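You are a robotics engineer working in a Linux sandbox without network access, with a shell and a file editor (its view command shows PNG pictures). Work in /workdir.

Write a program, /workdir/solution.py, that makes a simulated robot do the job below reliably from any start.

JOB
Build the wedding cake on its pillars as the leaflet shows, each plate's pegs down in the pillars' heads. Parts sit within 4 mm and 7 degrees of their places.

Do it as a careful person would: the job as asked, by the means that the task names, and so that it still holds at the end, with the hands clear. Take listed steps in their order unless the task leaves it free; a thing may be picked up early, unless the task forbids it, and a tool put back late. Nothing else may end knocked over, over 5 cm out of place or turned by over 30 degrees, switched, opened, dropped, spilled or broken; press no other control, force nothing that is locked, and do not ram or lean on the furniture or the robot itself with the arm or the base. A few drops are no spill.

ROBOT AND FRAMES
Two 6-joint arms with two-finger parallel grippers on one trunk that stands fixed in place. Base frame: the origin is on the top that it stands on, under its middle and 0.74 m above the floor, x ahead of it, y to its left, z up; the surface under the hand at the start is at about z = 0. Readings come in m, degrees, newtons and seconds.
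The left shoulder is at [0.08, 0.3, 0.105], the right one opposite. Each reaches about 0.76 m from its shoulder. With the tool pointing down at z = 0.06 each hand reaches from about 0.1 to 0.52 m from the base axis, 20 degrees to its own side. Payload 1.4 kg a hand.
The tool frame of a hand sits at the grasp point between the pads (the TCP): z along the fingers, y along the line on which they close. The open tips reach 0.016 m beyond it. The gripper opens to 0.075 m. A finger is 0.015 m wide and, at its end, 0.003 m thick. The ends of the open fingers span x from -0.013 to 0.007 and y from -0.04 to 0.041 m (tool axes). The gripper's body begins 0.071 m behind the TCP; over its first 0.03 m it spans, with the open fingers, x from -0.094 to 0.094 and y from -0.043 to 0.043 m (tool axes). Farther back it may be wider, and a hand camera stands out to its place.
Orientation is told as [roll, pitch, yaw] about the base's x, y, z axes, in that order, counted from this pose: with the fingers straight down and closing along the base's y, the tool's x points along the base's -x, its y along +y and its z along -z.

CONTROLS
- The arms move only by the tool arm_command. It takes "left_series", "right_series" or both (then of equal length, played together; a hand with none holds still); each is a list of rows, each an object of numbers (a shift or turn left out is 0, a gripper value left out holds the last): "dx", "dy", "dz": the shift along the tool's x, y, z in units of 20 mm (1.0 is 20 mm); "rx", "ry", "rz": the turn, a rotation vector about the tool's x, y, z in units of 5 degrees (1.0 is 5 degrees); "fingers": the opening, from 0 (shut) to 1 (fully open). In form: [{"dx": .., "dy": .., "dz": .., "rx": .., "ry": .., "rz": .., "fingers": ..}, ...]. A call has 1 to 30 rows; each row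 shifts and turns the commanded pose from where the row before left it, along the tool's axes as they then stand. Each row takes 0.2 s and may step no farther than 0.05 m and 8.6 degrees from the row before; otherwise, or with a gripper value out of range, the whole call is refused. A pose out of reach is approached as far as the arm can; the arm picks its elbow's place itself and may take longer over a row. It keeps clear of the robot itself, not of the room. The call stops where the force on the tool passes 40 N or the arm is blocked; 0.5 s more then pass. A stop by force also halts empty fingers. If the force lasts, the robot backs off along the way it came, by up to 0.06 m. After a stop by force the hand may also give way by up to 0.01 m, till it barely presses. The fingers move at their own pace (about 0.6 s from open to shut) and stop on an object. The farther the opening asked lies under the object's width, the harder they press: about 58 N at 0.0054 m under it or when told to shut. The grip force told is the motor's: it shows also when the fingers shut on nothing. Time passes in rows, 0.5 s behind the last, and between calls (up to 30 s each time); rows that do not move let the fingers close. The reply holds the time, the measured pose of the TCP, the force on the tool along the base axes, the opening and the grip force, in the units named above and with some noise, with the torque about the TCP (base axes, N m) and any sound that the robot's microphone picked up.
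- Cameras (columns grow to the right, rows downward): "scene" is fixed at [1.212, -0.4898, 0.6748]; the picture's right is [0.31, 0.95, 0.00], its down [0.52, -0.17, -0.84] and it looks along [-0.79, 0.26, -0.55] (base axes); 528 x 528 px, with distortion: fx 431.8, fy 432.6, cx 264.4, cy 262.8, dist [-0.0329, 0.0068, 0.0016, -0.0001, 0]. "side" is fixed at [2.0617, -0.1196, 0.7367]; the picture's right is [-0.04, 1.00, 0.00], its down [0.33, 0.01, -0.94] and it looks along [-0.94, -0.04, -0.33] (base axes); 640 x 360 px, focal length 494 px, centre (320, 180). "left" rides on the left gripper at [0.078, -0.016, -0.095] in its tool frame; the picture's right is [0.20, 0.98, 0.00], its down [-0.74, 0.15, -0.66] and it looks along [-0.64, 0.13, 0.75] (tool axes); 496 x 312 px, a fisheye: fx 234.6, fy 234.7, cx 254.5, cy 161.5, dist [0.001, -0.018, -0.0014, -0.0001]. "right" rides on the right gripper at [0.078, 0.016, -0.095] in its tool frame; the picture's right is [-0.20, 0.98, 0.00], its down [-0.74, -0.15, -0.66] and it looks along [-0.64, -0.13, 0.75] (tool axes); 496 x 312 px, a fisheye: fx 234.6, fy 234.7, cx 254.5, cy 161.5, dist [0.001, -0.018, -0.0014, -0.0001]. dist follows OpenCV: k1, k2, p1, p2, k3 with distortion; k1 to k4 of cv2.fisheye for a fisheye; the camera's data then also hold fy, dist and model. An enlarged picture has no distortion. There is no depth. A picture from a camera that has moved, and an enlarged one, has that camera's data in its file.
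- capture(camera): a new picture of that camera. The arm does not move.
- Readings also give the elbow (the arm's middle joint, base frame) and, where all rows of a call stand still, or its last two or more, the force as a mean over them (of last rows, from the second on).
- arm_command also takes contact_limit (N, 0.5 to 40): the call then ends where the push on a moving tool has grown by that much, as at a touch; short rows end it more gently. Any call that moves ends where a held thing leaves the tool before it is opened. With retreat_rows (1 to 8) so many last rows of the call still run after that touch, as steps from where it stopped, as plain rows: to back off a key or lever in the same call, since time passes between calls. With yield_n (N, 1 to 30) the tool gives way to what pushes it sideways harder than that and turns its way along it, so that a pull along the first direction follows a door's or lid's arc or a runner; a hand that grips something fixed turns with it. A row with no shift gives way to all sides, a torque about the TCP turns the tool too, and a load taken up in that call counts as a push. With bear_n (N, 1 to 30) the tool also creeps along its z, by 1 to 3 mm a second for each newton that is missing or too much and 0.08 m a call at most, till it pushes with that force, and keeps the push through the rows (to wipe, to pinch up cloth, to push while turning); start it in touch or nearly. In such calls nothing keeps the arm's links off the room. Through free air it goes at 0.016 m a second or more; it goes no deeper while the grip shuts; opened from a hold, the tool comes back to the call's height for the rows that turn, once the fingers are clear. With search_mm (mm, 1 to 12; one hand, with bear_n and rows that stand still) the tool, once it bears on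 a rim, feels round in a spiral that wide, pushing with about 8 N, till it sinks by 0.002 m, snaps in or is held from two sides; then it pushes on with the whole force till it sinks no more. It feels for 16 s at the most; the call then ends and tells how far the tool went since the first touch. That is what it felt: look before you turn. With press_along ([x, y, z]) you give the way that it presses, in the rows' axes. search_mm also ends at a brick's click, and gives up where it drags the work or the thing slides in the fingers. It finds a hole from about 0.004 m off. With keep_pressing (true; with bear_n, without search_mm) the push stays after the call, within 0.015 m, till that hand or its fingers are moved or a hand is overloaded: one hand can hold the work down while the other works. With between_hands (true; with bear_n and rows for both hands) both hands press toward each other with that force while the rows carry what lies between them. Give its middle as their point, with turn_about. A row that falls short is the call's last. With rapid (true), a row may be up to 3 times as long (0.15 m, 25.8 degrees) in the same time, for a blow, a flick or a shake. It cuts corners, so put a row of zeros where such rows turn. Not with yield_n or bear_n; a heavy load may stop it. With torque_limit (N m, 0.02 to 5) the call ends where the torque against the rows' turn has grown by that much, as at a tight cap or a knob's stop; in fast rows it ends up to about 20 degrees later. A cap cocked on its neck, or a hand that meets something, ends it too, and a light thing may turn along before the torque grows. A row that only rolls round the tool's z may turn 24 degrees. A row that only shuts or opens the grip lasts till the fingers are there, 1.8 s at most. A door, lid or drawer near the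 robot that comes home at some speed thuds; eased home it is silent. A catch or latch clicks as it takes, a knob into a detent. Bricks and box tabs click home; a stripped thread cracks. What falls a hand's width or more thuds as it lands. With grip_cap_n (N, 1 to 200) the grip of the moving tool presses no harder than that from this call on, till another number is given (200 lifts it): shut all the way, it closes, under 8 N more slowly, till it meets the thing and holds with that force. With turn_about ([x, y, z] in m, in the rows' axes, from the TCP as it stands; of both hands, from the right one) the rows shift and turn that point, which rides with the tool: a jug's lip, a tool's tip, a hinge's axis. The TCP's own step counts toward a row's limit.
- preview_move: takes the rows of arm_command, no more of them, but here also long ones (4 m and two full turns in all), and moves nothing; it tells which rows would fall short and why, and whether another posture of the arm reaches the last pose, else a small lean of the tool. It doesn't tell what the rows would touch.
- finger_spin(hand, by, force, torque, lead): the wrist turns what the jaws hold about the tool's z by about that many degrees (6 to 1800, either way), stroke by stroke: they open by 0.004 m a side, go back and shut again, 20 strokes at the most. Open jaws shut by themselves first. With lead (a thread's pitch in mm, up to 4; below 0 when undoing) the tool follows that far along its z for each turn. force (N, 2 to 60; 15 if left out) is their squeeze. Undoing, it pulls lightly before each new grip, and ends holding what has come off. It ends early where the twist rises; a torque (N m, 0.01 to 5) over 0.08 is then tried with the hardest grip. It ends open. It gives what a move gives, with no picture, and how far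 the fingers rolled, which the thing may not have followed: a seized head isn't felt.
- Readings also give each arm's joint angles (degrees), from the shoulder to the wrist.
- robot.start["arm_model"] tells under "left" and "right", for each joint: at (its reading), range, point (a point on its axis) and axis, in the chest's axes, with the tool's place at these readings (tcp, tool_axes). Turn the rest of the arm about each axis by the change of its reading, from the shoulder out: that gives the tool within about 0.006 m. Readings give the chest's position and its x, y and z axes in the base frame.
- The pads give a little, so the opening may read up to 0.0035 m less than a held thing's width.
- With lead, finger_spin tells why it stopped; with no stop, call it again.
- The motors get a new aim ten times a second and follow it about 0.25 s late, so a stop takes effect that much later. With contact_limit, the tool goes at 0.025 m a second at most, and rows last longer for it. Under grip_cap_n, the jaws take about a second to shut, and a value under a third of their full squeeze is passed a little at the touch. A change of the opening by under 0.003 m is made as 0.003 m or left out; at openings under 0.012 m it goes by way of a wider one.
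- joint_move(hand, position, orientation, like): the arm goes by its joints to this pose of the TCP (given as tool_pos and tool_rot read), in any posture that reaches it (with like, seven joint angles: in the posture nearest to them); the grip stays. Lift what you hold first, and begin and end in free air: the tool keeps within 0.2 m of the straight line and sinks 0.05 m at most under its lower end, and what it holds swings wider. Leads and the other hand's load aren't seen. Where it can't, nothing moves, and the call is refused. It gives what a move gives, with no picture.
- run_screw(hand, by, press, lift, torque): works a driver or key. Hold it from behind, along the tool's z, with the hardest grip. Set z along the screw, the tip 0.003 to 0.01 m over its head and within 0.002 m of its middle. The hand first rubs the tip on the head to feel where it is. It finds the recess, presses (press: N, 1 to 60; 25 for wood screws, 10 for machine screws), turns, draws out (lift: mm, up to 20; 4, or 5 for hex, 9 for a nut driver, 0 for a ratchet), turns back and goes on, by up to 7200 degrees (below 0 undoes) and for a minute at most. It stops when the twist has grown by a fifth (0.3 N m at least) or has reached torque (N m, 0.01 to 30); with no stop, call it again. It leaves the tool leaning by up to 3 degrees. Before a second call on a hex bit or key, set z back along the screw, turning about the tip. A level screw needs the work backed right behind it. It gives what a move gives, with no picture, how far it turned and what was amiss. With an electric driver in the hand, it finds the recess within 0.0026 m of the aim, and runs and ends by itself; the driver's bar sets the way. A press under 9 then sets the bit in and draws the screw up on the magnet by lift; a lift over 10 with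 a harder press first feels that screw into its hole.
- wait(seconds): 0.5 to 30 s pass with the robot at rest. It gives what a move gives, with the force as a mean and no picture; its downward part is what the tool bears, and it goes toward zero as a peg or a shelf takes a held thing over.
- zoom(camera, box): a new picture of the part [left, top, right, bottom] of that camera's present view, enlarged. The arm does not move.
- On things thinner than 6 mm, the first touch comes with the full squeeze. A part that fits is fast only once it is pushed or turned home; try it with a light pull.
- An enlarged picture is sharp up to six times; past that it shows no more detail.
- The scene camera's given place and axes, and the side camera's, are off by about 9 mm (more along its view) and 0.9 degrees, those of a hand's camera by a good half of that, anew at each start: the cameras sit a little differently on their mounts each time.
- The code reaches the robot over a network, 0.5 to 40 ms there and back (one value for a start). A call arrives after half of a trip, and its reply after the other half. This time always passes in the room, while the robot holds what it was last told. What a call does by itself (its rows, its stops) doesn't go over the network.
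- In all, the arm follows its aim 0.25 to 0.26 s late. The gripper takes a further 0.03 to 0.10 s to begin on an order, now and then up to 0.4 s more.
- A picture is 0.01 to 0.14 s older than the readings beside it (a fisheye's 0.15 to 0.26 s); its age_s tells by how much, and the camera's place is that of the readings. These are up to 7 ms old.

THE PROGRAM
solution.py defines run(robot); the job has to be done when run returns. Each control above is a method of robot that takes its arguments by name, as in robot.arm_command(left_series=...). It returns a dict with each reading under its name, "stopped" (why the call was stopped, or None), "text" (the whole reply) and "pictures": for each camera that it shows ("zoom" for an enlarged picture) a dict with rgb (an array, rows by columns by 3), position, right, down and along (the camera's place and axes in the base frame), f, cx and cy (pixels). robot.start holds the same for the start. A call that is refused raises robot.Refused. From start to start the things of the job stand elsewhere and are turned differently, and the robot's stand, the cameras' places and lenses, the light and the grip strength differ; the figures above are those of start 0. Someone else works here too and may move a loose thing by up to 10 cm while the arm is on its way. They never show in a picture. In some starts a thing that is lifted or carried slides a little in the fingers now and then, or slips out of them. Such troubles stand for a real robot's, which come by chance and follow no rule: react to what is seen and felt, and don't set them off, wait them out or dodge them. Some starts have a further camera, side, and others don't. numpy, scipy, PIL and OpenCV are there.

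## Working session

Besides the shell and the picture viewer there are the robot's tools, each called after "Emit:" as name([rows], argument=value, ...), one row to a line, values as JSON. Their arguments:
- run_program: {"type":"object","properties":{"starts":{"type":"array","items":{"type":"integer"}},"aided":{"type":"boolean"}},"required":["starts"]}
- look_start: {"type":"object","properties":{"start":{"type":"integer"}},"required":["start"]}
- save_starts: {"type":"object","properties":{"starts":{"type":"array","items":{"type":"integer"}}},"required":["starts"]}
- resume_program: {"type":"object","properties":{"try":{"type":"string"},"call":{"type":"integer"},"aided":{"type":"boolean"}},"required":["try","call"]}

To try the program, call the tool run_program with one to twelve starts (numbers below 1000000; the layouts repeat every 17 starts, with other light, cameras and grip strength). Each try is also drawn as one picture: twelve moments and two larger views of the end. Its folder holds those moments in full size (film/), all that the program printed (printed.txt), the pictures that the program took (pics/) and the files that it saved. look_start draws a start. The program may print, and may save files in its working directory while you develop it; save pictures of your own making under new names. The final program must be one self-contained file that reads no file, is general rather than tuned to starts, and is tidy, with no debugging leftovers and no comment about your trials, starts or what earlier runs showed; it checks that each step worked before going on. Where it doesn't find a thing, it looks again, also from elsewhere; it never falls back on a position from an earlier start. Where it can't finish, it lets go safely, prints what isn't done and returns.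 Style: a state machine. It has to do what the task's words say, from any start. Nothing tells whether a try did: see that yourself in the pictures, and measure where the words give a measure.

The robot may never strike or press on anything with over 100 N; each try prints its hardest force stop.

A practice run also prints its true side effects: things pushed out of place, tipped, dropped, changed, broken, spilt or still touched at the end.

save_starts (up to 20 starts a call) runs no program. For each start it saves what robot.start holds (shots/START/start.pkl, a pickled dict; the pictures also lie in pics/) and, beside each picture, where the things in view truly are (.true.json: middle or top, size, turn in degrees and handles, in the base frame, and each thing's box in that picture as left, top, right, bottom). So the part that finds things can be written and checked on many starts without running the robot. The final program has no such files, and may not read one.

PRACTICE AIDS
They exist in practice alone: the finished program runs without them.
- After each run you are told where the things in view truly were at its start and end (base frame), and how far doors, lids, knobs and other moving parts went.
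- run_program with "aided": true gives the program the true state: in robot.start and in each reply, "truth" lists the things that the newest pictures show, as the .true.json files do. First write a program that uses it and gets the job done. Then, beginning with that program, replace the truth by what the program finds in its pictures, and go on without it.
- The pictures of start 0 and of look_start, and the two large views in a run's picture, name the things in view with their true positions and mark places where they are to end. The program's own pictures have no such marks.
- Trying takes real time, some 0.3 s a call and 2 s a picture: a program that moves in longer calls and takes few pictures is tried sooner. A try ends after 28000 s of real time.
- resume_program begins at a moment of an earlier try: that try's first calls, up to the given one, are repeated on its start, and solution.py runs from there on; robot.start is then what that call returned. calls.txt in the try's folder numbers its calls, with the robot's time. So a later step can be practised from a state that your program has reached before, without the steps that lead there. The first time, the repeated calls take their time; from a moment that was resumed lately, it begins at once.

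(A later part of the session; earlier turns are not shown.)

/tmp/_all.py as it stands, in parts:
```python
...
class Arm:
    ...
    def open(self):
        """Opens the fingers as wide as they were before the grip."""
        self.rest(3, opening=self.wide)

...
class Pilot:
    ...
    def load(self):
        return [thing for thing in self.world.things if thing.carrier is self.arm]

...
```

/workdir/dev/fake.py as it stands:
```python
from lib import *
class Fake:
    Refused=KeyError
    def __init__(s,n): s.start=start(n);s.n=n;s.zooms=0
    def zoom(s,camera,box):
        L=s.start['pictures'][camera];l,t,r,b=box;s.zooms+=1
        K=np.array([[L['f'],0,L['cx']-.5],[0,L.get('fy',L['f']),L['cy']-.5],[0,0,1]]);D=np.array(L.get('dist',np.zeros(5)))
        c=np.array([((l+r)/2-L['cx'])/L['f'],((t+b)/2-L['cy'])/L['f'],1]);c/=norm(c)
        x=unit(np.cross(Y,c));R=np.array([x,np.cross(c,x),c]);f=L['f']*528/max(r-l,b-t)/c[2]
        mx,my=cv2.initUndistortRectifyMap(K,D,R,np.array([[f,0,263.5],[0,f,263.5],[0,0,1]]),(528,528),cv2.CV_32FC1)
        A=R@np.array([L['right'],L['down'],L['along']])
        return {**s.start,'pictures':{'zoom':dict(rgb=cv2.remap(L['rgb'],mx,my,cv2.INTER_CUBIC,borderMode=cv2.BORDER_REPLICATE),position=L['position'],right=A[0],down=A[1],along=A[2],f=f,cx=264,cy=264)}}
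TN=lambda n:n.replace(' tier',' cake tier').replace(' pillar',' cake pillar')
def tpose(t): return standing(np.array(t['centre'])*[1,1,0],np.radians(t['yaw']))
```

```bash
cd /workdir; cat src/e_arm.py src/f_eyes.py; cat dev/devhooks.py dev/trace.py dev/inject.py dev/hunt.py dev/t34.py
```

```text
# ---------------------------------------------------------------- calibration

Sighting = namedtuple("Sighting", "joints camera seen target of_fingers weight")


def weight_of(found, floor):
    """Turns a fit's misfit into standard deviations; `floor` is the least error of its position."""
    covariance = inv(found.information + np.eye(6)) + np.diag([0.1 * DEG] * 3 + [floor] * 3) ** 2
    return np.linalg.cholesky(inv(covariance)).T


class Calibration:
    """The errors of an arm's readings: of its camera's mount, its foot, and its joints' zeros and sag."""

    MOUNT, FOOT, OFFSET, SAG = (slice(6 * i, 6 * i + 6) for i in range(4))
    SPREAD = np.r_[[0.008] * 3, [0.004] * 3, [0.015] * 6, [0.04] * 6, 1e-6, 0.001, 0.001, 0.005, 0.007, 1e-6]

    def __init__(self, kinematics):
        self.kinematics = kinematics
        self.errors = np.zeros(24)
        self.sightings = []

    @property
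    def base(self):
        return frame(self.kinematics.foot) @ twist(self.errors[self.FOOT]) @ frame(-self.kinematics.foot)

    def bend(self, q):
        return self.errors[self.OFFSET] + self.errors[self.SAG] * self.kinematics.gravity(q)

    def tool(self, q):
        """The true poses of the tool at these joint readings."""
        return self.base @ self.kinematics.forward(q + self.bend(q))

    def joints(self, pose):
        """The joint readings at which the tool truly has these poses; NaN where it is out of reach."""
        q = self.kinematics.inverse(inv(self.base) @ pose)
        known = np.nan_to_num(q)
        return q - self.bend(known - self.bend(known))

    def spheres(self, q):
        centres, radii = self.kinematics.spheres(q + self.bend(q))
        return apply(self.base, centres), radii

    def camera(self, stated, q):
        return self.tool(q) @ inv(self.kinematics.forward(q)) @ stated @ twist(self.errors[self.MOUNT])

    def add(self, view, found, target=None):
        """Notes how a thing with a known pose, or else the hand's own fingers, appeared in a view."""
        fingers = target is None
        self.sightings.append(Sighting(view.joints, view.stated, inv(view.pose) @ found.pose,
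                                       np.eye(4) if fingers else target, fingers,
                                       weight_of(found, 0.1 * MM if fingers else 0.5 * MM)))
        noted = Sighting(*map(np.array, zip(*self.sightings)))

        def misfits(errors):
            self.errors = errors
            targets = np.where(noted.of_fingers[:, None, None], self.tool(noted.joints), noted.target)
            misses = untwist(inv(self.camera(noted.camera, noted.joints) @ noted.seen) @ targets)
            return np.r_[(noted.weight @ misses[..., None]).ravel(), errors / self.SPREAD]

        self.errors = least_squares(misfits, self.errors, loss="soft_l1", f_scale=2, ftol=1e-4, x_scale=self.SPREAD).x


# ---------------------------------------------------------------- moving an arm

class Link:
    """Calls the robot and keeps its latest readings."""

    def __init__(self, robot):
        self.robot, self.reply = robot, robot.start

    def call(self, control, **arguments):
        try:
            self.reply = {**self.reply, **getattr(self.robot, control)(**arguments)}
        except self.robot.Refused as refusal:
            raise Trouble(f"{control} was refused: {refusal}") from None
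        return self.reply


class Arm:
    """Moves one arm. The poses given to it are true ones; it keeps track of the commanded pose."""

    def __init__(self, link, side):
        start = link.robot.start
        self.link, self.side = link, side
        self.kinematics = Kinematics(start["arm_model"][side], np.array(start["chest position"]))
        self.calibration = Calibration(self.kinematics)
        self.command, self.wide = self.reading, FULL_OPENING
        self.mount = inv(self.reading) @ stated_pose(start["pictures"][side])

    @property
    def reading(self):
        angles = Rotation.from_euler("xyz", self.link.reply[self.side + "_tool_rot"], degrees=True)
        return frame(self.link.reply[self.side + "_tool_pos"], angles.as_matrix()) @ turn(Y, np.pi)

    @property
    def joints(self):
        return self.kinematics.inverse(self.reading)

    @property
    def pose(self):
        return self.calibration.tool(self.joints)

    @property
    def opening(self):
        return self.link.reply[self.side + "_grip_width"]

    def holds(self, width=None):
        """Whether the shut fingers have met something, of this width if one is given."""
        return self.opening > 1 * MM and (width is None or abs(self.opening - width) < 6 * MM)

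    def hand_solids(self):
        pose = self.pose
        return [solid.moved(pose) for solid in finger_solids(self.opening) + [RAIL]]

    def solids(self):
        return self.hand_solids() + [Balls(*self.calibration.spheres(self.joints)), self.kinematics.turret]

    def slack(self, poses):
        return self.kinematics.slack(self.calibration.joints(poses))

    def reading_for(self, pose):
        if self.slack(pose) < -3 * DEG:
            raise Trouble(f"a pose is out of the {self.side} arm's reach")
        return self.kinematics.forward(self.calibration.joints(pose))

    def play(self, commands, opening=None, **options):
        """Runs through commanded poses, one row each."""
        for first in range(0, len(commands), 30):
            rows = []
            for pose in commands[first:first + 30]:
                step = untwist(inv(self.command) @ pose)
                values = np.r_[step[:3] / (5 * DEG), step[3:] / (20 * MM)]
                rows.append(dict(zip(("rx", "ry", "rz", "dx", "dy", "dz"), map(float, values))))
                self.command = pose
            if opening is not None:
                rows[0]["fingers"] = float(min(opening / FULL_OPENING, 1))
                self.wide = opening or self.wide
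            reply = self.link.call("arm_command", **{self.side + "_series": rows}, **options)
            if reply["stopped"] or "out of reach" in reply["text"]:
                self.link.call("wait", seconds=0.5)
                self.command = self.reading
                raise Trouble(f"the {self.side} arm stopped: {reply['stopped'] or 'out of reach'}")

    def rest(self, rows=1, opening=None, **options):
        self.play([self.command] * rows, opening, **options)

    def line(self, command, pace, **options):
        """Goes straight to a commanded pose, by at most `pace` metres a row."""
        step = untwist(inv(self.command) @ command)
        count = rows_for(step[None], pace)
        self.play([self.command @ twist(step * (i + 1) / count) for i in range(count)], **options)

    def swing(self, stops, pace, **options):
        """Goes through sets of joint angles, with all joints turning evenly between them."""
        commands = []
        for start, end in zip([self.kinematics.inverse(self.command), *stops], stops):
            path = self.kinematics.forward(np.linspace(start, end, 41))
            count = rows_for(untwist(inv(path[:-1]) @ path[1:]), pace)
            commands += list(self.kinematics.forward(np.linspace(start, end, count + 1)[1:]))
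        self.play(commands, **options)

    def shift(self, pose, pace=10 * MM, **options):
        """Goes straight to a pose, keeping the command's lead over the joints' friction."""
        self.line(self.command @ inv(self.reading) @ self.reading_for(pose), pace, **options)

    def settle(self, pose, tries=4, tolerance=0.6 * MM):
        """Trims the command until the tool rests at the pose."""
        wanted = self.reading_for(pose)
        for _ in range(tries):
            miss = untwist(inv(self.reading) @ wanted)
            if norm(miss[3:]) < tolerance and norm(miss[:3]) < 0.7 * DEG:
                break
            self.line(self.command @ twist(miss * np.repeat([0.7, 0.9], 3)), 10 * MM)

    def approach(self, poses):
        """Goes through the poses, trimming at each, and comes to rest at the last."""
        for pose in poses:
            self.shift(pose, 8 * MM)
            self.settle(pose, tries=1)
        self.settle(poses[-1], tries=2)

    def lower(self, poses):
        """Lets a load down through the poses, and stops before it would be pressed on anything."""
        for pose in poses:
            self.shift(pose, 5 * MM)
            if origin(self.pose)[2] - origin(pose)[2] > 4.5 * MM:
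                raise Trouble("the peg does not go in")
            self.settle(pose, tries=1)

    def land(self, pose):
        """Feels for the table, glides just above it so as not to jam, and sets the fingertip down at the pose."""
        hovering = self.command
        self.shift(raised(self.pose, -10 * MM), 3 * MM)
        pose = raised(pose, origin(self.pose)[2] - origin(pose)[2])
        self.line(hovering, 5 * MM)
        self.approach(raised(backed(pose, np.array([20, 12, 4]) * MM), 2.5 * MM))
        self.shift(raised(pose, -2.5 * MM), 3 * MM)
        self.shift(frame((origin(pose) - origin(self.pose)) * [1, 1, 0]) @ self.pose, 3 * MM)

    def open(self):
        """Opens the fingers as wide as they were before the grip."""
        self.rest(3, opening=self.wide)

    def relax(self, in_place=False):
        """Stops bearing a load that rests on something. To leave one that can slide in place,
        the command keeps its lead to the side."""
        lead = (origin(self.command) - origin(self.reading)) * [1, 1, 0] * in_place
        self.line(frame(lead) @ self.reading, 3 * MM)


def rows_for(steps, pace):
    most = max(norm(steps[:, 3:]).max() / pace, norm(steps[:, :3]).max() / min(5 * pace, 7 * DEG))
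    return int(len(steps) * most) + 1


# ---------------------------------------------------------------- taking pictures

def stated_pose(picture):
    axes = Rotation.from_matrix(np.array([picture["right"], picture["down"], picture["along"]]).T)
    return frame(picture["position"], axes.as_matrix())


class Eyes:
    """Takes enlarged pictures with a hand's camera or, where no arm is given, with the scene camera."""

    def __init__(self, link, arms):
        self.link, self.arms = link, arms
        self.lenses = link.robot.start["pictures"]
        self.scene = stated_pose(self.lenses["scene"])

    def pose(self, arm):
        return arm.calibration.camera(arm.reading @ arm.mount, arm.joints) if arm else self.scene

    def box(self, lens, middle, radius):
        """The part of a camera's whole picture that shows a ball, given in the camera's frame."""
        sideways = np.linalg.svd(middle[None])[2][1:]
        rays = middle + radius * radial(np.arange(12) * np.pi / 6)[:, :2] @ sideways
        angles = np.arctan2(norm(rays[:, :2]), rays[:, 2])
        spans = angles if lens.get("model") == "fisheye" else np.tan(np.minimum(angles, 1.4))
        pixels = [lens["cx"], lens["cy"]] + lens["f"] * unit(rays[:, :2]) * spans[:, None]
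        size = np.array(lens["rgb"].shape[1::-1])
        low = np.clip(pixels.min(0), 0, size - 24)
        return [int(v) for v in (*low, *np.clip(pixels.max(0), low + 24, size))]

    def look(self, arm, centre, radius):
        camera = arm.side if arm else "scene"
        box = self.box(self.lenses[camera], origin(inv(self.pose(arm)) @ frame(centre)), radius)
        picture = self.link.call("zoom", camera=camera, box=box)["pictures"]["zoom"]
        stated = stated_pose(picture)
        if arm:
            view = View(picture, arm.calibration.camera(stated, arm.joints))
            view.stated, view.joints = stated, arm.joints
        else:
            view = View(picture, self.scene @ inv(stated_pose(self.lenses["scene"])) @ stated)
        for other in self.arms:
            view.arms += [solid.grown(0.7 * MM) for solid in other.hand_solids()] if other is arm else other.solids()
        view.solids = view.arms
        return view


# ---- dev hooks
import json as _json, pickle as _pickle, time as _time
from PIL import Image as _Image
np.set_printoptions(precision=4,suppress=True,linewidth=200)
_LOG=open('log.txt','w')
def log(*a): print(*a,file=_LOG); _LOG.flush()
def save(name,view,arm=None,truth=None):
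    _Image.fromarray(view.image.astype(np.uint8)).save(name+'.png')
    d=dict(f=view.focal,cx=view.centre[0]+.5,cy=view.centre[1]+.5,pose=view.pose.tolist(),truth=truth)
    if arm: d.update(tool=arm.pose.tolist(),reading=arm.reading.tolist(),opening=arm.opening,errors=arm.calibration.errors.tolist())
    _json.dump(d,open(name+'.json','w'))
def overlay(view,items,scale=1):
    im=cv2.resize(view.image.astype(np.uint8),None,fx=scale,fy=scale,interpolation=cv2.INTER_CUBIC)
    for shape,pose in items:
        e=view.visible(shape,pose)
        if len(e.points):
            for u in view.trace(e,pose)[0]: cv2.circle(im,(int(((u[0]+.5)*scale-.5)*16),int(((u[1]+.5)*scale-.5)*16)),12,(255,0,0),-1,cv2.LINE_AA,4)
    return im
def fmt(T): return f'{np.round(origin(T)*1e3,1)} yaw {np.degrees(yaw_of(T)):.1f} lean {np.degrees(lean_of(T)):.2f}'
def diff(A,B):
    return f'{np.round((origin(A)-origin(B))*1e3,1)} {np.round(np.degrees(Rotation.from_matrix(A[:3,:3]@B[:3,:3].T).as_rotvec()),2)}'
def show(arm,tag=''):
    r=arm.link.reply;s=arm.side; log(tag,s,'t',r['time'],'p',np.round(origin(arm.pose)*1e3,1),'read-cmd',diff(arm.reading,arm.command),'F',r[s+'_force'],'T',r[s+'_torque'],'w',r[s+'_grip_width'],r[s+'_finger_force'],r['stopped'] or '')

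_N=[0];_ST=[''];_J=[None];_TR={}
def _tname(k): return k.name.replace(' tier',' cake tier').replace(' pillar',' cake pillar')
def _wrap(cls,name,after):
    f=getattr(cls,name)
    def g(*a,**k):
        r=f(*a,**k);after(r,*a,**k);return r
    setattr(cls,name,g)
def _pic(tag,view,shape,pose):
    _N[0]+=1;n=f'{_N[0]:03d}_{_ST[0]}_{tag}'.replace(' ','_');_Image.fromarray(overlay(view,[(shape,pose)])).save(n+'.jpg',quality=85)
    if KEEP or _ST[0] in('seek','face_front'): _pickle.dump((view.image.astype(np.uint8),view.focal,view.centre,view.pose,[(type(s).__name__,tuple(s)) for s in view.solids],pose),open(n+'.pkl','wb'))
    return n
KEEP=False
def _truth(thing,pose):
    c=[t for t in _J[0].eyes.link.reply.get('truth',[]) if t['name']==_tname(thing.kind)]
    if not c: return ''
    m=origin(pose@frame(thing.kind.middle));t=min(c,key=lambda t:norm(np.array(t['centre'])-m))
    return f"TRUE {np.round((m-t['centre'])*1e3)} yaw {t['yaw']} tilt {t['tilt']}"
def _measured(r,w,thing,arm,*a,**k):
    v,F=r;n=_pic(thing.kind.name+'_'+(arm.side if arm else 'scene'),v,w.shape(thing),F.pose)
    log('  ',n,f's={F.support:.2f} n={F.count} sh={F.shown:.2f}',fmt(F.pose),'' if thing.root.local is None else 'd '+diff(F.pose,thing.pose),_truth(thing,F.pose),('inhand %s'%np.round(origin(inv(arm.pose)@F.pose)*1e3,1)) if arm and thing.carrier is arm else '')
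_wrap(World,'measure',_measured);_wrap(World,'measure_held',_measured)
def _added(r,c,view,found,target=None):
    if target is None: log('    fingers',_pic('fingers',view,finger_edges(.075),found.pose),round(found.support,2),np.round(c.errors[:6]*1e3,1))
_wrap(Calibration,'add',_added)
_play=Arm.play
def _p(s,commands,opening=None,**o):
    try: _play(s,commands,opening,**o)
    finally:
        if VERBOSE or s.link.reply['stopped'] or 'sound' in s.link.reply['text'] or 'heard' in s.link.reply['text']: show(s,f'      play{len(commands)} {"" if opening is None else round(opening*1e3)}')
        if s.link.reply['stopped'] or 'thud' in s.link.reply['text']: log(s.link.reply['text'])
VERBOSE=True
Arm.play=_p
def _state(name):
    f=getattr(Job,name)
    def g(s):
        _J[0]=s;_ST[0]=name;t0=_time.process_time();log('==',name,len(s.done),'t',s.eyes.link.reply['time'],'cpu',round(t0))
        try: return f(s)
        except Trouble as e:
            log('!! TROUBLE',name,e)
            for c in ('scene','left','right'):
                r=s.eyes.link.robot.capture(camera=c);_N[0]+=1;_Image.fromarray(r['pictures'][c]['rgb']).save(f'{_N[0]:03d}_TROUBLE_{c}.jpg');_watch(r)
            raise
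    setattr(Job,name,g)
for _s in State:
    if _s is not State.END: _state(_s.name.lower())
_wrap(Pilot,'route',lambda r,p,*a:log('    route',p.arm.side,len(r),np.degrees(r[-1]).round()))
_wrap(Job,'clear_way',lambda r,J:log('    PLAN',r.name,round(J.plan.cost,1),'slope',np.degrees(np.arcsin(-J.plan.tool[2,2])).round(),'head',np.degrees(np.arctan2(J.plan.tool[1,2],J.plan.tool[0,2])).round(),'up',J.plan.tool[2,1].round(1),J.plan[-2:] if r is State.PINCH else (J.plan.thing.kind.name,J.plan.distance)))
_SEEN={}
def _watch(r):
    T=r.get('truth') or []
    for t in T:
        k=t['name'];c=np.array(t['centre'])
        if 'pillar' in k and 'block' not in k: continue
        if k in _SEEN and norm(c-_SEEN[k][0])>.004 and not any(_tname(x.kind)==k and x.carrier in _J[0].arms for x in _J[0].world.things): log('   ## truth moved',k,_SEEN[k],'->',c,t['yaw'],'tilt',t['tilt'],'t',r.get('time'))
        _SEEN[k]=(c,t['yaw'])
_wrap(Link,'call',lambda r,*a,**k:_watch(r))
_wrap(World,'unmoved',lambda r,w,t,v:r or log('   not unmoved',t.kind.name))

_wrap(World,'by_pegs',lambda r,*a:a[-2].kind is TOP and log('    pegs',[(round(f.support,2),f.count) for f in (fit(a[-3],TOP.peg_edges,p,np.multiply(SEATED,.2),(4,3,2)) for p in (a[-1],a[-1]@turn(Z,60*DEG)))]))
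World.by_pegs=staticmethod(World.by_pegs)
_pp=plan_pick
def plan_pick(*a):
    r=_pp(*a);log('    PICK',r.pilot.arm.side,round(r.cost,1),'hold',r.hold[:2],'spin',np.degrees(r.spin).round(),'tilt',180-np.degrees(lean_of(r.grip)).round(),'loose',r.thing.carrier is None);return r
_pt=plan_turn
def plan_turn(*a):
    r=_pt(*a);log('    TURN',r.pilot.arm.side,round(r.cost,1),'spin',np.degrees(r.spin).round(),'tilt',180-np.degrees(lean_of(r.grip)).round());return r
_hunt=World.hunt
def _h(w,part,arm,near):
    _view=w.view;first=[]
    def v(*a):
        r=_view(*a)
        if not first:
            first.append(1);_N[0]+=1;n=f'{_N[0]:03d}_HUNT_{arm.side if arm else "scene"}';_Image.fromarray(r.image.astype(np.uint8)).save(n+'.jpg',quality=90)
            T=[t for t in w.eyes.link.reply.get('truth',[]) if t['name']==_tname(part.kind)]
            _pickle.dump(dict(view=(r.image.astype(np.uint8),r.focal,r.centre,r.pose,[(type(s).__name__,tuple(s)) for s in r.arms]),things=[(t.local if t.carrier not in _J[0].arms else None,w.things.index(t.carrier) if t.carrier in w.things else None) for t in w.things],part=w.things.index(part),near=near,truth=T),open(n+'.pkl','wb'))
            log('   ',n,near.round(3),[(t['centre'],t['yaw'],t['tilt']) for t in T if t['tilt']>3])
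        return r
    w.view=v
    try: F=_hunt(w,part,arm,near)
    finally: del w.view
    log('    hunt merit',round(F.merit,2),fmt(F.pose));return F
World.hunt=_h

_pr=plan_retake
def plan_retake(*a):
    r=_pr(*a);log('    RETAKE',r.pilot.arm.side,round(r.cost,1),'slope',np.degrees(apart(r.grip,r.sloped)[1]).round(),fmt(a[-1].pose));return r

_B=np.array([[0.376, -0.157, 0.599, -0.284], [0.359, -0.142, 0.613, -0.281], [0.383, -0.16, 0.63, -0.297], [0.351, -0.162, 0.604, -0.277], [0.404, -0.15, 0.646, -0.333], [0.368, -0.205, 0.655, -0.324], [0.38, -0.164, 0.647, -0.323], [0.355, -0.19, 0.624, -0.309], [0.378, -0.184, 0.66, -0.328], [0.412, -0.123, 0.602, -0.278], [0.379, -0.162, 0.635, -0.338], [0.406, -0.145, 0.609, -0.298], [0.343, -0.127, 0.583, -0.271], [0.382, -0.122, 0.58, -0.257], [0.374, -0.116, 0.616, -0.281], [0.367, -0.199, 0.622, -0.325], [0.395, -0.109, 0.605, -0.301]])
_SC={7:{4:('lift',.10)},8:{8:('lift',.10)},9:{4:('miss',),8:('lift',.06)},10:{4:('lift',.14),8:('miss',)},11:{8:('lift',.15)},13:{4:('lift',.06),8:('drop',0)}}
_MY=[None]
def _sc(J):
    if _MY[0] is None:
        T={t['name']:t['centre'] for t in J.eyes.link.robot.start['truth']};L=norm(_B-(T['bottom cake tier'][:2]+T['middle cake tier'][:2])).argmin();_MY[0]=dict(_SC.get(L,{}));log('SCENARIO',L,_MY[0])
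    return _MY[0].get(len(J.done),('',))
_go=Pilot.go
def _g(p,pose,opening=None):
    J=_J[0];s=_sc(J)
    if _ST[0]=='seat' and s[0]=='drop':
        del _MY[0][len(J.done)];arm=p.arm
        stops=np.array([arm.joints]+p.route(arm.kinematics.inverse(arm.reading_for(pose)),arm.opening));L=np.r_[0,np.cumsum(norm(np.diff(stops,axis=0)))];at=s[1]*L[-1]
        if s[1]: arm.swing([q for q,l in zip(stops[1:],L[1:]) if l<at]+[np.array([np.interp(at,L,c) for c in stops.T])],20*MM)
        log('   INJECT drop at',fmt(J.thing.pose));arm.open();arm.rest(8);arm.rest(6,opening=0);raise Trouble('injected drop')
    if (_ST[0]=='seat' and s[0]=='down') or (_ST[0]=='hand_over' and s[0]=='downg'):
        del _MY[0][len(J.done)];J.fumbles=5;raise Trouble('injected set down')
    _go(p,pose,opening)
Pilot.go=_g
_lower=Arm.lower
def _l(arm,poses):
    J=_J[0]
    if _sc(J)[0]=='miss':
        del _MY[0][len(J.done)];c=frame(origin(J.thing.pose));P=c@turn(Z,(.14 if J.thing.kind is MIDDLE else .24))@inv(c)@poses[0];log('   INJECT miss');arm.approach([raised(P,5*MM),raised(P,1*MM)]);return
    _lower(arm,poses)
Arm.lower=_l

_play2=Arm.play
def _p2(arm,commands,opening=None,**o):
    J=_J[0]
    if _ST[0]=='pinch' and len(commands)==24 and J.thing.carrier is arm and _sc(J)[0]=='lift':
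        h=_MY[0].pop(len(J.done))[1];_play2(arm,[c for c in commands if c[2,3]-commands[0][2,3]<h])
        log('   INJECT lift drop');arm.rest(6,opening=.012);arm.rest(6,opening=0);arm.wide=.018;raise Trouble('injected drop')
    _play2(arm,commands,opening,**o)
Arm.play=_p2
from t15 import *
def loadhunt(f):
    d=pickle.load(open(f,'rb'));n=int(f.split('_start')[1].split('/')[0])%17
    J=world(n);W=J.world
    for th,(loc,c) in zip(W.things,d['things']): th.local=loc;th.carrier=None if c is None else W.things[c]
    im,focal,c,pose,solids=d['view'];v=View(dict(rgb=im,f=focal,cx=c[0]+.5,cy=c[1]+.5),pose);v.arms=[(Solid if n=='Solid' else Balls)(*s) for n,s in solids]
    part=W.things[d['part']];part.lost_at=d['near']
    for st in J.steps:
        c=[x for x in W.group(W.tiers[0])[1:] if x.kind is st.kind and x not in J.done]
        if not c: break
        J.done.append(c[0])
    def look(arm,centre,radius):
        w=View(dict(rgb=im,f=focal,cx=v.centre[0]+.5,cy=v.centre[1]+.5),pose);w.arms=v.arms;return w
    J.eyes.look=look
    return J,part,d,v
from hunt import *
J,part,d,v=loadhunt('/workdir/runs/021_start60/136_HUNT_right.pkl');W=J.world
print(len(J.done),d['truth'])
F=W.hunt(part,J.arms[0],d['near']);print(F.support,fmt(F.pose),F.pose.round(3))
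part.put(F.pose);hold=HEART.holds[1]
for p in J.pilots:
  for h in hold.headings:
    o=[]
    for t in hold.tilts:
        g=hold.grip(h,t);T=part.pose@g
        o.append(f'{np.degrees(t):.0f}: low{lowest(T,finger_points(hold.opening))*1e3:.0f} sl{np.degrees(p.arm.slack(T)):.0f} s{best_seat(p,J.step,part,g,hold.opening)[0]:.0f}')
    print(p.arm.side,round(np.degrees(h)),*o)
```

```bash
cd /workdir; cp -r src src_ctx9; for r in 017_start19 017_start28 019_start46 021_start60; do echo "=== $r"; grep -n -i -E "TROUBLE|left the|thud|## truth" runs/$r/log.txt | head -12 | cut -c1-260; done; ls runs/018*/*HUNT*.pkl runs/021*/*HUNT*.pkl | awk -F/ '{print $2}' | uniq -c; cat dev/t15.py; cat src/b_kin.py
```

```text
=== 017_start19
120:!! TROUBLE pick the fingers did not close on the rose posy
135:!! TROUBLE pick no grip on the rose posy can be reached
142:!! TROUBLE pick no grip on the rose posy can be reached
158:!! TROUBLE pick the trimmings block has been moved
434:   ## truth moved top cake tier (array([ 0.473, -0.422,  0.031]), 110.0) -> [ 0.527 -0.438  0.031] 111.0 tilt 0 t 489.7
437:   ## truth moved top cake tier (array([ 0.527, -0.438,  0.031]), 111.0) -> [ 0.575 -0.451  0.031] 111.0 tilt 0 t 492.4
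478:   ## truth moved top cake tier (array([ 0.577, -0.45 ,  0.031]), 111.0) -> [ 0.581 -0.452  0.031] 111.0 tilt 0 t 528.7
481:   ## truth moved middle cake tier (array([ 0.631, -0.296,  0.034]), 134.0) -> [ 0.641 -0.294  0.043] 136.0 tilt 13 t 530.8
762:   ## truth moved top cake tier (array([ 0.583, -0.454,  0.031]), 111.0) -> [ 0.597 -0.459  0.04 ] 105.0 tilt 22 t 812.9
851:   ## truth moved heart topper (array([ 0.084, -0.09 ,  0.047]), 134.0) -> [ 0.088 -0.093  0.048] 126.0 tilt 1 t 919.2
852:   ## truth moved trimmings block (array([ 0.115, -0.123,  0.016]), 134.0) -> [ 0.12  -0.123  0.016] 135.0 tilt 0 t 919.2
854:!! TROUBLE pick the fingers did not close on the heart topper
=== 017_start28
341:   ## truth moved top cake tier (array([ 0.505, -0.431,  0.031]), 131.0) -> [ 0.53  -0.437  0.031] 132.0 tilt 0 t 366.5
344:   ## truth moved top cake tier (array([ 0.531, -0.437,  0.031]), 132.0) -> [ 0.55  -0.443  0.031] 132.0 tilt 0 t 368.3
383:   ## truth moved middle cake tier (array([ 0.611, -0.296,  0.034]), 135.0) -> [ 0.624 -0.294  0.042] 134.0 tilt 10 t 402.4
641:   ## truth moved top cake tier (array([ 0.553, -0.444,  0.031]), 132.0) -> [ 0.564 -0.454  0.042] 123.0 tilt 22 t 655.6
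736:!! TROUBLE seat the right arm stopped: stopped in row 8 (right hand): the held thing left the tool; the commanded pose is now the measured one
=== 019_start46
681:!! TROUBLE pinch the right arm stopped: stopped in row 24 (right hand): the held thing left the tool; the commanded pose is now the measured one
717:!! TROUBLE seek the top tier is not to be seen
751:!! TROUBLE seek the top tier is not to be seen
785:!! TROUBLE seek the top tier is not to be seen
819:!! TROUBLE seek the top tier is not to be seen
853:!! TROUBLE seek the top tier is not to be seen
887:!! TROUBLE seek the top tier is not to be seen
921:!! TROUBLE seek the top tier is not to be seen
955:!! TROUBLE seek the top tier is not to be seen
989:!! TROUBLE seek the top tier is not to be seen
1023:!! TROUBLE seek the top tier is not to be seen
=== 021_start60
369:   ## truth moved top cake tier (array([ 0.446, -0.407,  0.031]), 114.0) -> [ 0.501 -0.422  0.031] 113.0 tilt 0 t 397.0
372:   ## truth moved top cake tier (array([ 0.501, -0.422,  0.031]), 113.0) -> [ 0.549 -0.437  0.031] 112.0 tilt 0 t 399.7
415:   ## truth moved middle cake tier (array([ 0.603, -0.277,  0.034]), 140.0) -> [ 0.619 -0.276  0.048] 142.0 tilt 17 t 436.2
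476:   ## truth moved middle cake tier (array([ 0.413, -0.122,  0.159]), 140.0) -> [ 0.413 -0.122  0.15 ] 131.0 tilt 0 t 501.6
697:   ## truth moved top cake tier (array([ 0.55 , -0.439,  0.031]), 112.0) -> [ 0.561 -0.448  0.041] 104.0 tilt 22 t 700.0
703:!! TROUBLE pinch injected drop
815:!! TROUBLE seat a pose is out of the right arm's reach
825:!! TROUBLE seat the heart topper's seat cannot be reached with this grip
840:   ## truth moved heart topper (array([ 0.412, -0.359,  0.038]), -1.0) -> [ 0.428 -0.385  0.009] 68.0 tilt 102 t 848.7
864:!! TROUBLE pick no grip on the heart topper can be reached
871:!! TROUBLE pick no grip on the heart topper can be reached
878:!! TROUBLE pick no grip on the heart topper can be reached
     83 018_start36
      2 018_start37
     12 018_start38
      2 018_start39
      1 018_start41
      2 018_start42
     64 018_start43
     44 018_start44
    137 018_start45
      1 021_start60
from fake import *
import time
QUICK=os.environ.get('Q')
def setq(L,arm,q):
    T=arm.kinematics.forward(q);L.reply={**L.reply,arm.side+'_tool_pos':origin(T),arm.side+'_tool_rot':Rotation.from_matrix((T@turn(Y,-np.pi))[:3,:3]).as_euler('xyz',degrees=True)};arm.command=arm.reading
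def world(n,seed=None):
    J=Job(Fake(n));L=J.eyes.link;arms=J.arms;W=J.world;t=truth(n)
    for th in W.things[:6]: W.stand(th,tpose(t[TN(th.kind.name)][0]))
    if seed is not None:
        rng=np.random.default_rng(seed);th=W.things[1+rng.integers(5)];P=th.pose
        while 1:
            th.put(frame(rng.uniform(.04,.1)*radial(np.array(rng.uniform(0,7))))@P@turn(Z,rng.uniform(-.3,.3)))
            b=th.solids()[-1];pts=b.rims() if b.round else apply(b.pose,(grid([-1,-.5,0,.5,1],[-1,0,1],[-1,1]).T*b.half))
            if clearance(pts,0,W.solids(W.group(th))+[World.MAST,post(.07,0,1,np.array([.06,-.3,0]))])>.005 and (pts[:,0]+pts[:,1]).max()<.49: break
        print('moved',th.kind.name,diff(th.pose,P))
    for a in arms: setq(L,a,Pilot.PARKED)
    return J
def hd(T): return np.degrees(np.arctan2(T[1,2],T[0,2])).round()
def sim(n,seed=None):
    J=world(n,seed);L=J.eyes.link;arms=J.arms;W=J.world;P=J.pilots;t0=time.time();o=[]
    def go(p,T,w=.03):
        q=p.arm.calibration.joints(T) if T.shape==(4,4) else T;r=p.route(q,w);setq(L,p.arm,q);return len(r)
    for st in J.steps:
      try:
        if isinstance(st.kind,Tier):
          th=J.thing=[x for x in W.tiers if x.kind is st.kind][0];J.nudges=0
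          if QUICK=='h': th.carrier,th.local=st.carrier,frame(st.seat)
          else:
            while J.clear_way() is State.NUDGE:
                nd=J.plan;J.nudges+=1;go(P[0],raised(backed(nd.tool,.025),.09),.056);nd.thing.put(frame(nd.distance*heading_of(nd.tool))@nd.thing.pose);setq(L,arms[0],Pilot.PARKED);o.append(f'NUDGE {nd.thing.kind.name[:3]} {nd.cost:.1f} {nd.distance} h{hd(nd.tool)}')
            pl=J.plan
            _,T,ah,ri=pl;G=inv(th.pose)@T
            q=arms[0].calibration.joints(T);gap=clearance(*arms[0].calibration.spheres(q),P[0].obstacles()+[World.TABLE])
            k=[go(P[0],raised(backed(T,.022),.09))]
            E=lifting(T,ah,ri,[1])[0];setq(L,arms[0],arms[0].calibration.joints(E));th.carrier=arms[0];th.local=inv(st.kind.hold.grip(np.arctan2(G[1,2],G[0,2]),np.pi/2,np.sign(G[2,1])*np.pi/2))
            H,G2=plan_handover(P[0],P[1],st,th);k+=[go(P[0],H@inv(th.local)),go(P[1],H@G2@frame(-.05*Z))];setq(L,arms[1],arms[1].calibration.joints(H@G2));setq(L,arms[0],arms[0].calibration.joints(arms[0].pose@frame(-.05*Z)));hr=hd(arms[0].pose);th.put(H,arms[1]);k+=[go(P[0],Pilot.PARKED)]
            c,S=best_seat(P[1],st,th,G2,.024);k+=[go(P[1],raised(st.carrier.pose@S@G2,.05))];th.carrier,th.local=st.carrier,S;G2=inv(frame(st.seat))@S@G2;th.local=frame(st.seat);setq(L,arms[1],arms[1].calibration.joints(th.pose@G2@frame(-.05*Z)));k+=[go(P[1],Pilot.PARKED)]
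            o.append(f'| {st.kind.name[:3]} e{np.degrees(np.arcsin(-T[2,2])):.0f}/{pl.cost:.1f} gap{gap*1e3:.0f} seat {c:.1f} k{np.degrees(yaw_of(S)):.0f}')
        elif QUICK and not(QUICK=='h' and st.kind is HEART): th=[x for x in W.parts if x.kind is st.kind and x not in J.done][0];th.carrier,th.local=st.carrier,frame(st.seat)
        else:
            pk=plan_pick(P,st,[x for x in W.parts if x.kind is st.kind and x not in J.done]);p=pk.pilot;th=pk.thing;k=[go(p,raised(th.pose@turn(Z,pk.spin)@pk.grip,.07))]
            th.carrier,th.local=p.arm,inv(pk.grip);c,S=best_seat(p,st,th,pk.grip,pk.hold.opening);k+=[go(p,raised(st.carrier.pose@S@pk.grip,.062))];th.carrier,th.local=st.carrier,S;k+=[go(p,Pilot.PARKED)]
            o.append(f'{st.kind.name[0]}{st.kind.holds.index(pk.hold) if pk.hold is st.kind.holds[0] else 1}:{p.arm.side[0]}{180-np.degrees(lean_of(pk.grip)):.0f}/{pk.cost:.0f}'+(f' spin{np.degrees(pk.spin):.0f} yaw{np.degrees(yaw_of(S)):.0f}' if st.kind is HEART else ''))
        J.done.append(th)
        while st.kind is HEART and not J.faces_front():
            pk=plan_turn(P,th);go(pk.pilot,raised(th.pose@turn(Z,pk.spin)@pk.grip,.07));th.local=th.local@turn(Z,pk.spin);go(pk.pilot,Pilot.PARKED);o.append(f'T:{pk.pilot.arm.side[0]}{180-np.degrees(lean_of(pk.grip)):.0f}/{pk.cost:.0f} {np.degrees(pk.spin):.0f}')
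      except Trouble as e: o.append(f'FAIL {st.kind.name} {e}');break
    print(n,f'{time.time()-t0:.0f}s',*o,flush=True)
if __name__=='__main__':
    for a in sys.argv[1:]: sim(*map(int,a.split(':')))

# ---------------------------------------------------------------- solids

class Solid(namedtuple("Solid", "pose half round")):
    """A box, or a cylinder along z, about the origin of its pose."""

    def moved(self, pose):
        return self._replace(pose=pose @ self.pose)

    def grown(self, by):
        return self._replace(half=self.half + by)

    def local(self, points):
        return (points - origin(self.pose)) @ self.pose[:3, :3]

    def distance(self, points):
        local = self.local(points)
        beyond = np.abs(local) - self.half
        side = norm(local[..., :2]) - self.half[0] if self.round else outside(beyond[..., 0], beyond[..., 1])
        return outside(side, beyond[..., 2])

    def hides(self, points, eye):
        start = self.local(points)
        ray = self.local(eye) - start + 1e-9
        near, far = np.sort([(-self.half - start) / ray, (self.half - start) / ray], 0)
        if self.round:
            a, b = (ray[:, :2] ** 2).sum(1), (start[:, :2] * ray[:, :2]).sum(1)
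            root = np.sqrt(np.maximum(b * b - a * ((start[:, :2] ** 2).sum(1) - self.half[0] ** 2), 0))
            near[:, 0], far[:, 0] = (-b - root) / a, (-b + root) / a
        return np.maximum(near.max(1), 0) < np.minimum(far.min(1), 1)

    def rims(self):
        """Points round both ends."""
        ring = radial(np.arange(16) * np.pi / 8)
        ring = ring if self.round else ring / np.abs(ring).max(1, keepdims=True)
        return apply(self.pose, np.r_[ring - Z, ring + Z] * self.half)


def post(radius, low, high, at=0 * Z):
    return Solid(frame(at + (low + high) / 2 * Z), np.array([radius, radius, (high - low) / 2]), True)


def slab(corner, opposite):
    return Solid(frame(np.add(corner, opposite) / 2), np.abs(np.subtract(corner, opposite)) / 2, False)


def outside(a, b):
    return np.hypot(np.maximum(a, 0), np.maximum(b, 0)) + np.minimum(np.maximum(a, b), 0)


class Balls(namedtuple("Balls", "centres radii")):
    def distance(self, points):
        return (cdist(points.reshape(-1, 3), self.centres) - self.radii).min(1).reshape(points.shape[:-1])

    def hides(self, points, eye):
        ray = unit(points - eye)
        along = np.minimum(ray @ (self.centres - eye).T, norm(points - eye)[:, None])
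        return (norm(eye + along[..., None] * ray[:, None] - self.centres) < self.radii).any(1)


def clearance(points, radii, solids):
    """The least gap between each set of spheres and the solids."""
    return np.min([(solid.distance(points) - radii).min(-1) for solid in solids], 0)


# ---------------------------------------------------------------- the arms' geometry

FINGER = np.array([  # along the tool's z: the far edge in x and the thickness; the near edge is straight
    [16, -6, 3], [8, -12, 4.5], [-2, -20, 6], [-12, -28, 8], [-21, -35, 12], [-30, -42, 16], [-45, -60, 22],
    [-58, -95, 24], [-71, -95, 24]]) * MM
FINGER_EDGE = 7 * MM
FULL_OPENING = 75 * MM
RAIL = slab(np.array([-95, -43, -92]) * MM, np.array([7, 43, -71]) * MM)


def finger_points(opening):
    return np.array([[x, side * (opening / 2 + y), z] for side in (-1, 1) for z, far, thick in FINGER
                     for x in np.linspace(far, FINGER_EDGE, 2 + int(-far / 0.03)) for y in (0, thick)])


def finger_solids(opening):
    return [slab([far, side * opening / 2, front], [FINGER_EDGE, side * (opening / 2 + thick), back])
            for side in (-1, 1) for front, (back, far, thick) in zip(FINGER[:, 0], FINGER[1:])]


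class Kinematics:
    """Closed-form kinematics of an arm: a turret, three pitch joints, wrist yaw and roll."""

    SWUNG_OUT, LEANT_BACK = -50 * DEG, -55 * DEG    # a wall runs behind the robot and along its right
    STRETCHED = 21 * DEG                            # a straighter elbow leaves no reach for corrections

    def __init__(self, model, chest):
        joints = [0, 1, 3, 4, 5, 6]
        point, axis = np.array(model["point"])[joints] + chest, np.array(model["axis"])[joints]
        self.handed = np.sign(axis[0, 2])
        signs = np.r_[self.handed, np.ones(5)]
        at = np.radians(model["at"])[joints] * signs
        self.limits = np.sort(np.radians(model["range"])[joints] * signs[:, None], 1)
        self.limits[1:3, 0] = self.LEANT_BACK, self.STRETCHED
        self.foot = point[0] * [1, 1, 0]
        if self.foot[1] < 0:
            self.limits[0, 0] = self.SWUNG_OUT
        self.turret = post(62 * MM, 0, 190 * MM, self.foot)
        wrist = point[5] + axis[5] * ((point[4] - point[5]) @ axis[5])
        chain = np.array([point[1], point[2], point[3], wrist]) - self.foot
        plane = np.c_[chain @ radial(at[0]), chain[:, 2]]
        links = np.diff(plane, axis=0)
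        self.shoulder, self.lengths = plane[0], norm(links)
        self.bends = np.arctan2(*links.T) - np.cumsum(at[1:4])
        self.hand = np.array(model["tool_axes"]) @ (np.array(model["tcp"]) + chest - wrist)
        rail = [[x, y, z, 0] for x in np.linspace(-95, 7, 6) for y in (-43, 0, 43) for z in (-71, -92)]
        motor = [[-44, 0, z, 31] for z in (-105, -130, -155, -180)] + [[-85, 0, -102, 18]]
        camera = [[86, 18, -106, 22]] + [[x, x / 6, -122, 7] for x in (0, 20, 40, 60)]
        self.hand_spheres = np.array(rail + motor + camera) * [1, self.handed, 1, 1] * MM

    def joints(self, q):
        """Shoulder, elbow, forearm's end and wrist centre, and the frame that the hand rolls in."""
        q = np.asarray(q)
        pitch = np.cumsum(q[..., 1:4], -1)
        links = self.lengths[:, None] * np.stack([np.sin(pitch + self.bends), np.cos(pitch + self.bends)], -1)
        plane = self.shoulder + np.concatenate([0 * links[..., :1, :], np.cumsum(links, -2)], -2)
        points = self.foot + plane[..., :1] * radial(q[..., :1]) + plane[..., 1:] * Z
        wrist = standing(points[..., 3, :], q[..., 0]) @ turn(Y, pitch[..., 2]) @ turn(X, q[..., 4] - np.pi / 2)
        return points, wrist

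    def forward(self, q):
        return self.joints(q)[1] @ turn(Z, np.asarray(q)[..., 5]) @ frame(self.hand)

    def inverse(self, pose):
        """Joint angles for the poses; NaN where the arm is too short."""
        wrist = origin(pose @ frame(-self.hand)) - self.foot
        turret = np.arctan2(wrist[..., 1], wrist[..., 0])
        m = turn(Z, -turret) @ pose
        pitch = np.arctan2(m[..., 0, 2], m[..., 2, 2]) % (2 * np.pi)
        upper, fore, last = self.lengths
        out = norm(wrist[..., :2]) - self.shoulder[0] - last * np.sin(pitch + self.bends[2])
        up = wrist[..., 2] - self.shoulder[1] - last * np.cos(pitch + self.bends[2])
        with np.errstate(invalid="ignore"):
            fold = np.arccos((out ** 2 + up ** 2 - upper ** 2 - fore ** 2) / (2 * upper * fore))
        lift = np.arctan2(out, up) - np.arctan2(fore * np.sin(fold), upper + fore * np.cos(fold))
        q2 = lift - self.bends[0]
        q3 = lift + fold - self.bends[1] - q2
        return np.stack([turret, q2, q3, wrap(pitch - q2 - q3), np.arccos(np.clip(m[..., 1, 2], -1, 1)),
                         np.arctan2(m[..., 1, 0], m[..., 1, 1])], -1)

    def slack(self, q):
        """The angle left to the nearest joint limit; below zero where the pose is out of reach."""
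        return np.nan_to_num(np.minimum(q - self.limits[:, 0], self.limits[:, 1] - q).min(-1), nan=-1)

    def gravity(self, q):
        """Torques of the arm's own weight at its joints (N m), from rough masses."""
        points, wrist = self.joints(q)
        masses = [(1, 1.4, points[..., :2, :].mean(-2)), (2, 1.0, points[..., 1:3, :].mean(-2)),
                  (3, 0.8, points[..., 3, :]), (5, 0.9, points[..., 3, :] + 0.06 * wrist[..., :3, 2])]
        pivots = [self.foot] + [points[..., k, :] for k in (0, 1, 2, 3, 3)]
        axes = [Z] + [radial(q[..., 0] + np.pi / 2)] * 3 + [wrist[..., :3, 0], wrist[..., :3, 2]]
        return np.stack([sum((axes[j] * np.cross(at - pivots[j], -9.81 * mass * Z)).sum(-1)
                             for last, mass, at in masses if j <= last) for j in range(6)], -1)

    def spheres(self, q):
        """Centres and radii for the links and for the hand without its fingers."""
        points, wrist = self.joints(q)
        shares = np.linspace(0.8, 1, 2)[:, None], np.linspace(0.2, 1, 6)[:, None]
        links = [points[..., None, k, :] * (1 - share) + points[..., None, k + 1, :] * share
                 for k, share in enumerate(shares)]
        motor = apply(wrist, np.array([[-0.065, 0, 0], [-0.065, 0, -0.035]]))
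        hand = apply(self.forward(q), self.hand_spheres[:, :3])
        return np.concatenate([*links, motor, hand], -2), np.r_[[0.04] * 10, self.hand_spheres[:, 3]]
```

```bash
cd /workdir/dev; cat fake.py | head -30; cat > t35.py <<'E'
from hunt import *
import glob
for f in sorted(glob.glob('/workdir/runs/0[12][81]_*/*HUNT*.pkl')):
    d=pickle.load(open(f,'rb'));T=[t for t in d['truth'] if t['tilt']>3 or 'pillar' not in t['name']]
    print(f[14:],d['part'],d['near'].round(2),[(t['name'][:6],t['centre'],t['yaw'],t['tilt']) for t in T])
E
python3 t35.py | awk '{split($1,a,"/"); c[a[1]]++; if (c[a[1]]<=4) print}' | cut -c1-200; grep -n -E "INJECT|SCENARIO|Not done|not to be found|cake is built" ../runs/018_*/log.txt ../runs/018_*/printed.txt | cut -c1-190
```

```text
from lib import *
class Fake:
    Refused=KeyError
    def __init__(s,n): s.start=start(n);s.n=n;s.zooms=0
    def zoom(s,camera,box):
        L=s.start['pictures'][camera];l,t,r,b=box;s.zooms+=1
        K=np.array([[L['f'],0,L['cx']-.5],[0,L.get('fy',L['f']),L['cy']-.5],[0,0,1]]);D=np.array(L.get('dist',np.zeros(5)))
        c=np.array([((l+r)/2-L['cx'])/L['f'],((t+b)/2-L['cy'])/L['f'],1]);c/=norm(c)
        x=unit(np.cross(Y,c));R=np.array([x,np.cross(c,x),c]);f=L['f']*528/max(r-l,b-t)/c[2]
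        mx,my=cv2.initUndistortRectifyMap(K,D,R,np.array([[f,0,263.5],[0,f,263.5],[0,0,1]]),(528,528),cv2.CV_32FC1)
        A=R@np.array([L['right'],L['down'],L['along']])
        return {**s.start,'pictures':{'zoom':dict(rgb=cv2.remap(L['rgb'],mx,my,cv2.INTER_CUBIC,borderMode=cv2.BORDER_REPLICATE),position=L['position'],right=A[0],down=A[1],along=A[2],f=f,cx=264,cy=264)}}
TN=lambda n:n.replace(' tier',' cake tier').replace(' pillar',' cake pillar')
def tpose(t): return standing(np.array(t['centre'])*[1,1,0],np.radians(t['yaw']))
018_start36/042_HUNT_right.pkl 12 [ 0.26 -0.17  0.02] [('rose p', [0.186, -0.192, 0.016], -76.0, 64)]
018_start36/047_HUNT_right.pkl 12 [ 0.26 -0.17  0.02] [('rose p', [0.186, -0.192, 0.016], -76.0, 64)]
018_start36/052_HUNT_left.pkl 12 [ 0.26 -0.17  0.02] [('rose p', [0.186, -0.192, 0.016], -76.0, 64)]
018_start36/057_HUNT_left.pkl 12 [ 0.26 -0.17  0.02] [('rose p', [0.186, -0.192, 0.016], -76.0, 64)]
018_start37/051_HUNT_right.pkl 8 [0.17 0.1  0.04] []
018_start37/103_HUNT_right.pkl 10 [ 0.38 -0.01  0.01] [('short ', [0.32, 0.002, 0.012], 122.0, 92)]
018_start38/055_HUNT_right.pkl 7 [0.35 0.   0.01] [('tall c', [0.172, -0.145, 0.012], 137.0, 91)]
018_start38/060_HUNT_right.pkl 7 [0.35 0.   0.01] [('tall c', [0.172, -0.145, 0.012], 137.0, 91)]
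018_start38/065_HUNT_left.pkl 7 [0.35 0.   0.01] [('tall c', [0.172, -0.145, 0.012], 137.0, 91)]
018_start38/070_HUNT_left.pkl 7 [0.35 0.   0.01] [('tall c', [0.172, -0.145, 0.012], 137.0, 91)]
018_start39/116_HUNT_right.pkl 9 [ 0.4  -0.23  0.19] []
018_start39/159_HUNT_right.pkl 13 [ 0.13 -0.04  0.04] [('heart ', [0.137, -0.03, 0.048], 95.0, 0)]
018_start41/137_HUNT_right.pkl 13 [ 0.42 -0.4   0.01] [('heart ', [0.434, -0.451, 0.009], 61.0, 102)]
018_start42/071_HUNT_right.pkl 6 [ 0.28 -0.37  0.01] [('tall c', [0.35, -0.349, 0.012], -126.0, 91)]
018_start42/076_HUNT_right.pkl 6 [ 0.28 -0.37  0.01] [('tall c', [0.35, -0.349, 0.012], -126.0, 91)]
018_start43/037_HUNT_right.pkl 12 [ 0.41 -0.13  0.08] [('rose p', [0.407, -0.125, 0.091], -15.0, 14)]
018_start43/043_HUNT_right.pkl 12 [ 0.41 -0.13  0.08] [('rose p', [0.407, -0.125, 0.091], -15.0, 14)]
018_start43/147_HUNT_right.pkl 13 [ 0.42 -0.12  0.28] [('heart ', [0.211, -0.087, 0.009], 159.0, 102)]
018_start43/153_HUNT_right.pkl 13 [ 0.42 -0.12  0.28] [('heart ', [0.211, -0.087, 0.009], 159.0, 102)]
018_start44/042_HUNT_right.pkl 12 [ 0.19 -0.1   0.04] [('rose p', [0.193, -0.079, 0.04], -60.0, 0)]
018_start44/048_HUNT_right.pkl 12 [ 0.19 -0.1   0.04] [('rose p', [0.193, -0.079, 0.04], -60.0, 0)]
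018_start44/054_HUNT_left.pkl 12 [ 0.19 -0.1   0.04] [('rose p', [0.193, -0.079, 0.04], -60.0, 0)]
018_start44/060_HUNT_left.pkl 12 [ 0.19 -0.1   0.04] [('rose p', [0.193, -0.079, 0.04], -60.0, 0)]
018_start45/042_HUNT_right.pkl 12 [ 0.34 -0.35  0.01] [('rose p', [0.333, -0.353, 0.016], -131.0, 64)]
018_start45/047_HUNT_right.pkl 12 [ 0.34 -0.35  0.01] [('rose p', [0.333, -0.353, 0.016], -131.0, 64)]
018_start45/052_HUNT_left.pkl 12 [ 0.34 -0.35  0.01] [('rose p', [0.333, -0.353, 0.016], -131.0, 64)]
018_start45/057_HUNT_left.pkl 12 [ 0.34 -0.35  0.01] [('rose p', [0.333, -0.353, 0.016], -131.0, 64)]
021_start60/136_HUNT_right.pkl 13 [ 0.39 -0.38  0.01] [('heart ', [0.428, -0.385, 0.009], 68.0, 102)]
../runs/018_start34/log.txt:103:SCENARIO 0 {}
../runs/018_start35/log.txt:140:SCENARIO 1 {}
../runs/018_start36/log.txt:103:SCENARIO 2 {0: ('drop', 0.5), 9: ('drop', 0.5)}
../runs/018_start36/log.txt:127:   INJECT drop at [ 259.3 -174.6  124.1] yaw -64.8 lean 0.38
../runs/018_start37/log.txt:103:SCENARIO 3 {1: ('drop', 0), 5: ('drop', 0.5)}
../runs/018_start37/log.txt:195:   INJECT drop at [169.  101.4 104.1] yaw 71.9 lean 0.33
../runs/018_start37/log.txt:569:   INJECT drop at [379.5  -8.1 257. ] yaw 42.0 lean 17.86
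../runs/018_start38/log.txt:98:SCENARIO 4 {2: ('drop', 0.5), 8: ('miss',)}
../runs/018_start38/log.txt:249:   INJECT drop at [355.4   8.  273.2] yaw 47.6 lean 22.50
../runs/018_start39/log.txt:103:SCENARIO 5 {6: ('drop', 1), 9: ('drop', 0)}
../runs/018_start39/log.txt:615:   INJECT drop at [ 396.7 -227.7  244.5] yaw 13.4 lean 0.09
../runs/018_start39/log.txt:930:   INJECT drop at [131.8 -43.6 103.1] yaw 89.7 lean 2.49
../runs/018_start40/log.txt:103:SCENARIO 6 {4: ('down',)}
../runs/018_start41/log.txt:98:SCENARIO 7 {8: ('downg',), 9: ('down',)}
../runs/018_start42/log.txt:103:SCENARIO 8 {3: ('down',), 4: ('miss',)}
../runs/018_start42/log.txt:522:   INJECT miss
../runs/018_start43/log.txt:98:SCENARIO 9 {0: ('drop', 1), 9: ('drop', 1)}
../runs/018_start43/log.txt:127:   INJECT drop at [ 412.3 -125.1  134.5] yaw -48.2 lean 0.05
../runs/018_start43/log.txt:855:   INJECT drop at [ 421.7 -118.8  337.3] yaw 3.0 lean 1.23
../runs/018_start44/log.txt:103:SCENARIO 10 {0: ('drop', 0), 5: ('drop', 0)}
../runs/018_start44/log.txt:131:   INJECT drop at [ 193.7 -101.7   99.6] yaw 60.5 lean 0.78
../runs/018_start45/log.txt:103:SCENARIO 11 {0: ('down',), 2: ('drop', 1)}
../runs/018_start34/printed.txt:1:The cake is built.
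../runs/018_start35/printed.txt:4:The cake is built.
../runs/018_start36/printed.txt:6:The rose posy is not to be found.
../runs/018_start36/printed.txt:7:Not done: rose posy, tall pillar, tall pillar, tall pillar, middle tier, short pillar, short pillar, short pillar, top tier, heart topper.
../runs/018_start37/printed.txt:3:The cake is built.
../runs/018_start38/printed.txt:13:Not done: tall pillar, middle tier, short pillar, short pillar, short pillar, top tier, heart topper.
../runs/018_start39/printed.txt:7:The cake is built.
../runs/018_start40/printed.txt:3:The cake is built.
../runs/018_start41/printed.txt:13:Not done: heart topper.
../runs/018_start42/printed.txt:2:The cake is built.
../runs/018_start43/printed.txt:5:The heart topper is not to be found.
../runs/018_start43/printed.txt:6:Not done: heart topper.
../runs/018_start44/printed.txt:12:Not done: rose posy, tall pillar, tall pillar, tall pillar, middle tier, short pillar, short pillar, short pillar, top tier, heart topper.
../runs/018_start45/printed.txt:12:Not done: rose posy, tall pillar, tall pillar, tall pillar, middle tier, short pillar, short pillar, short pillar, top tier, heart topper.
```

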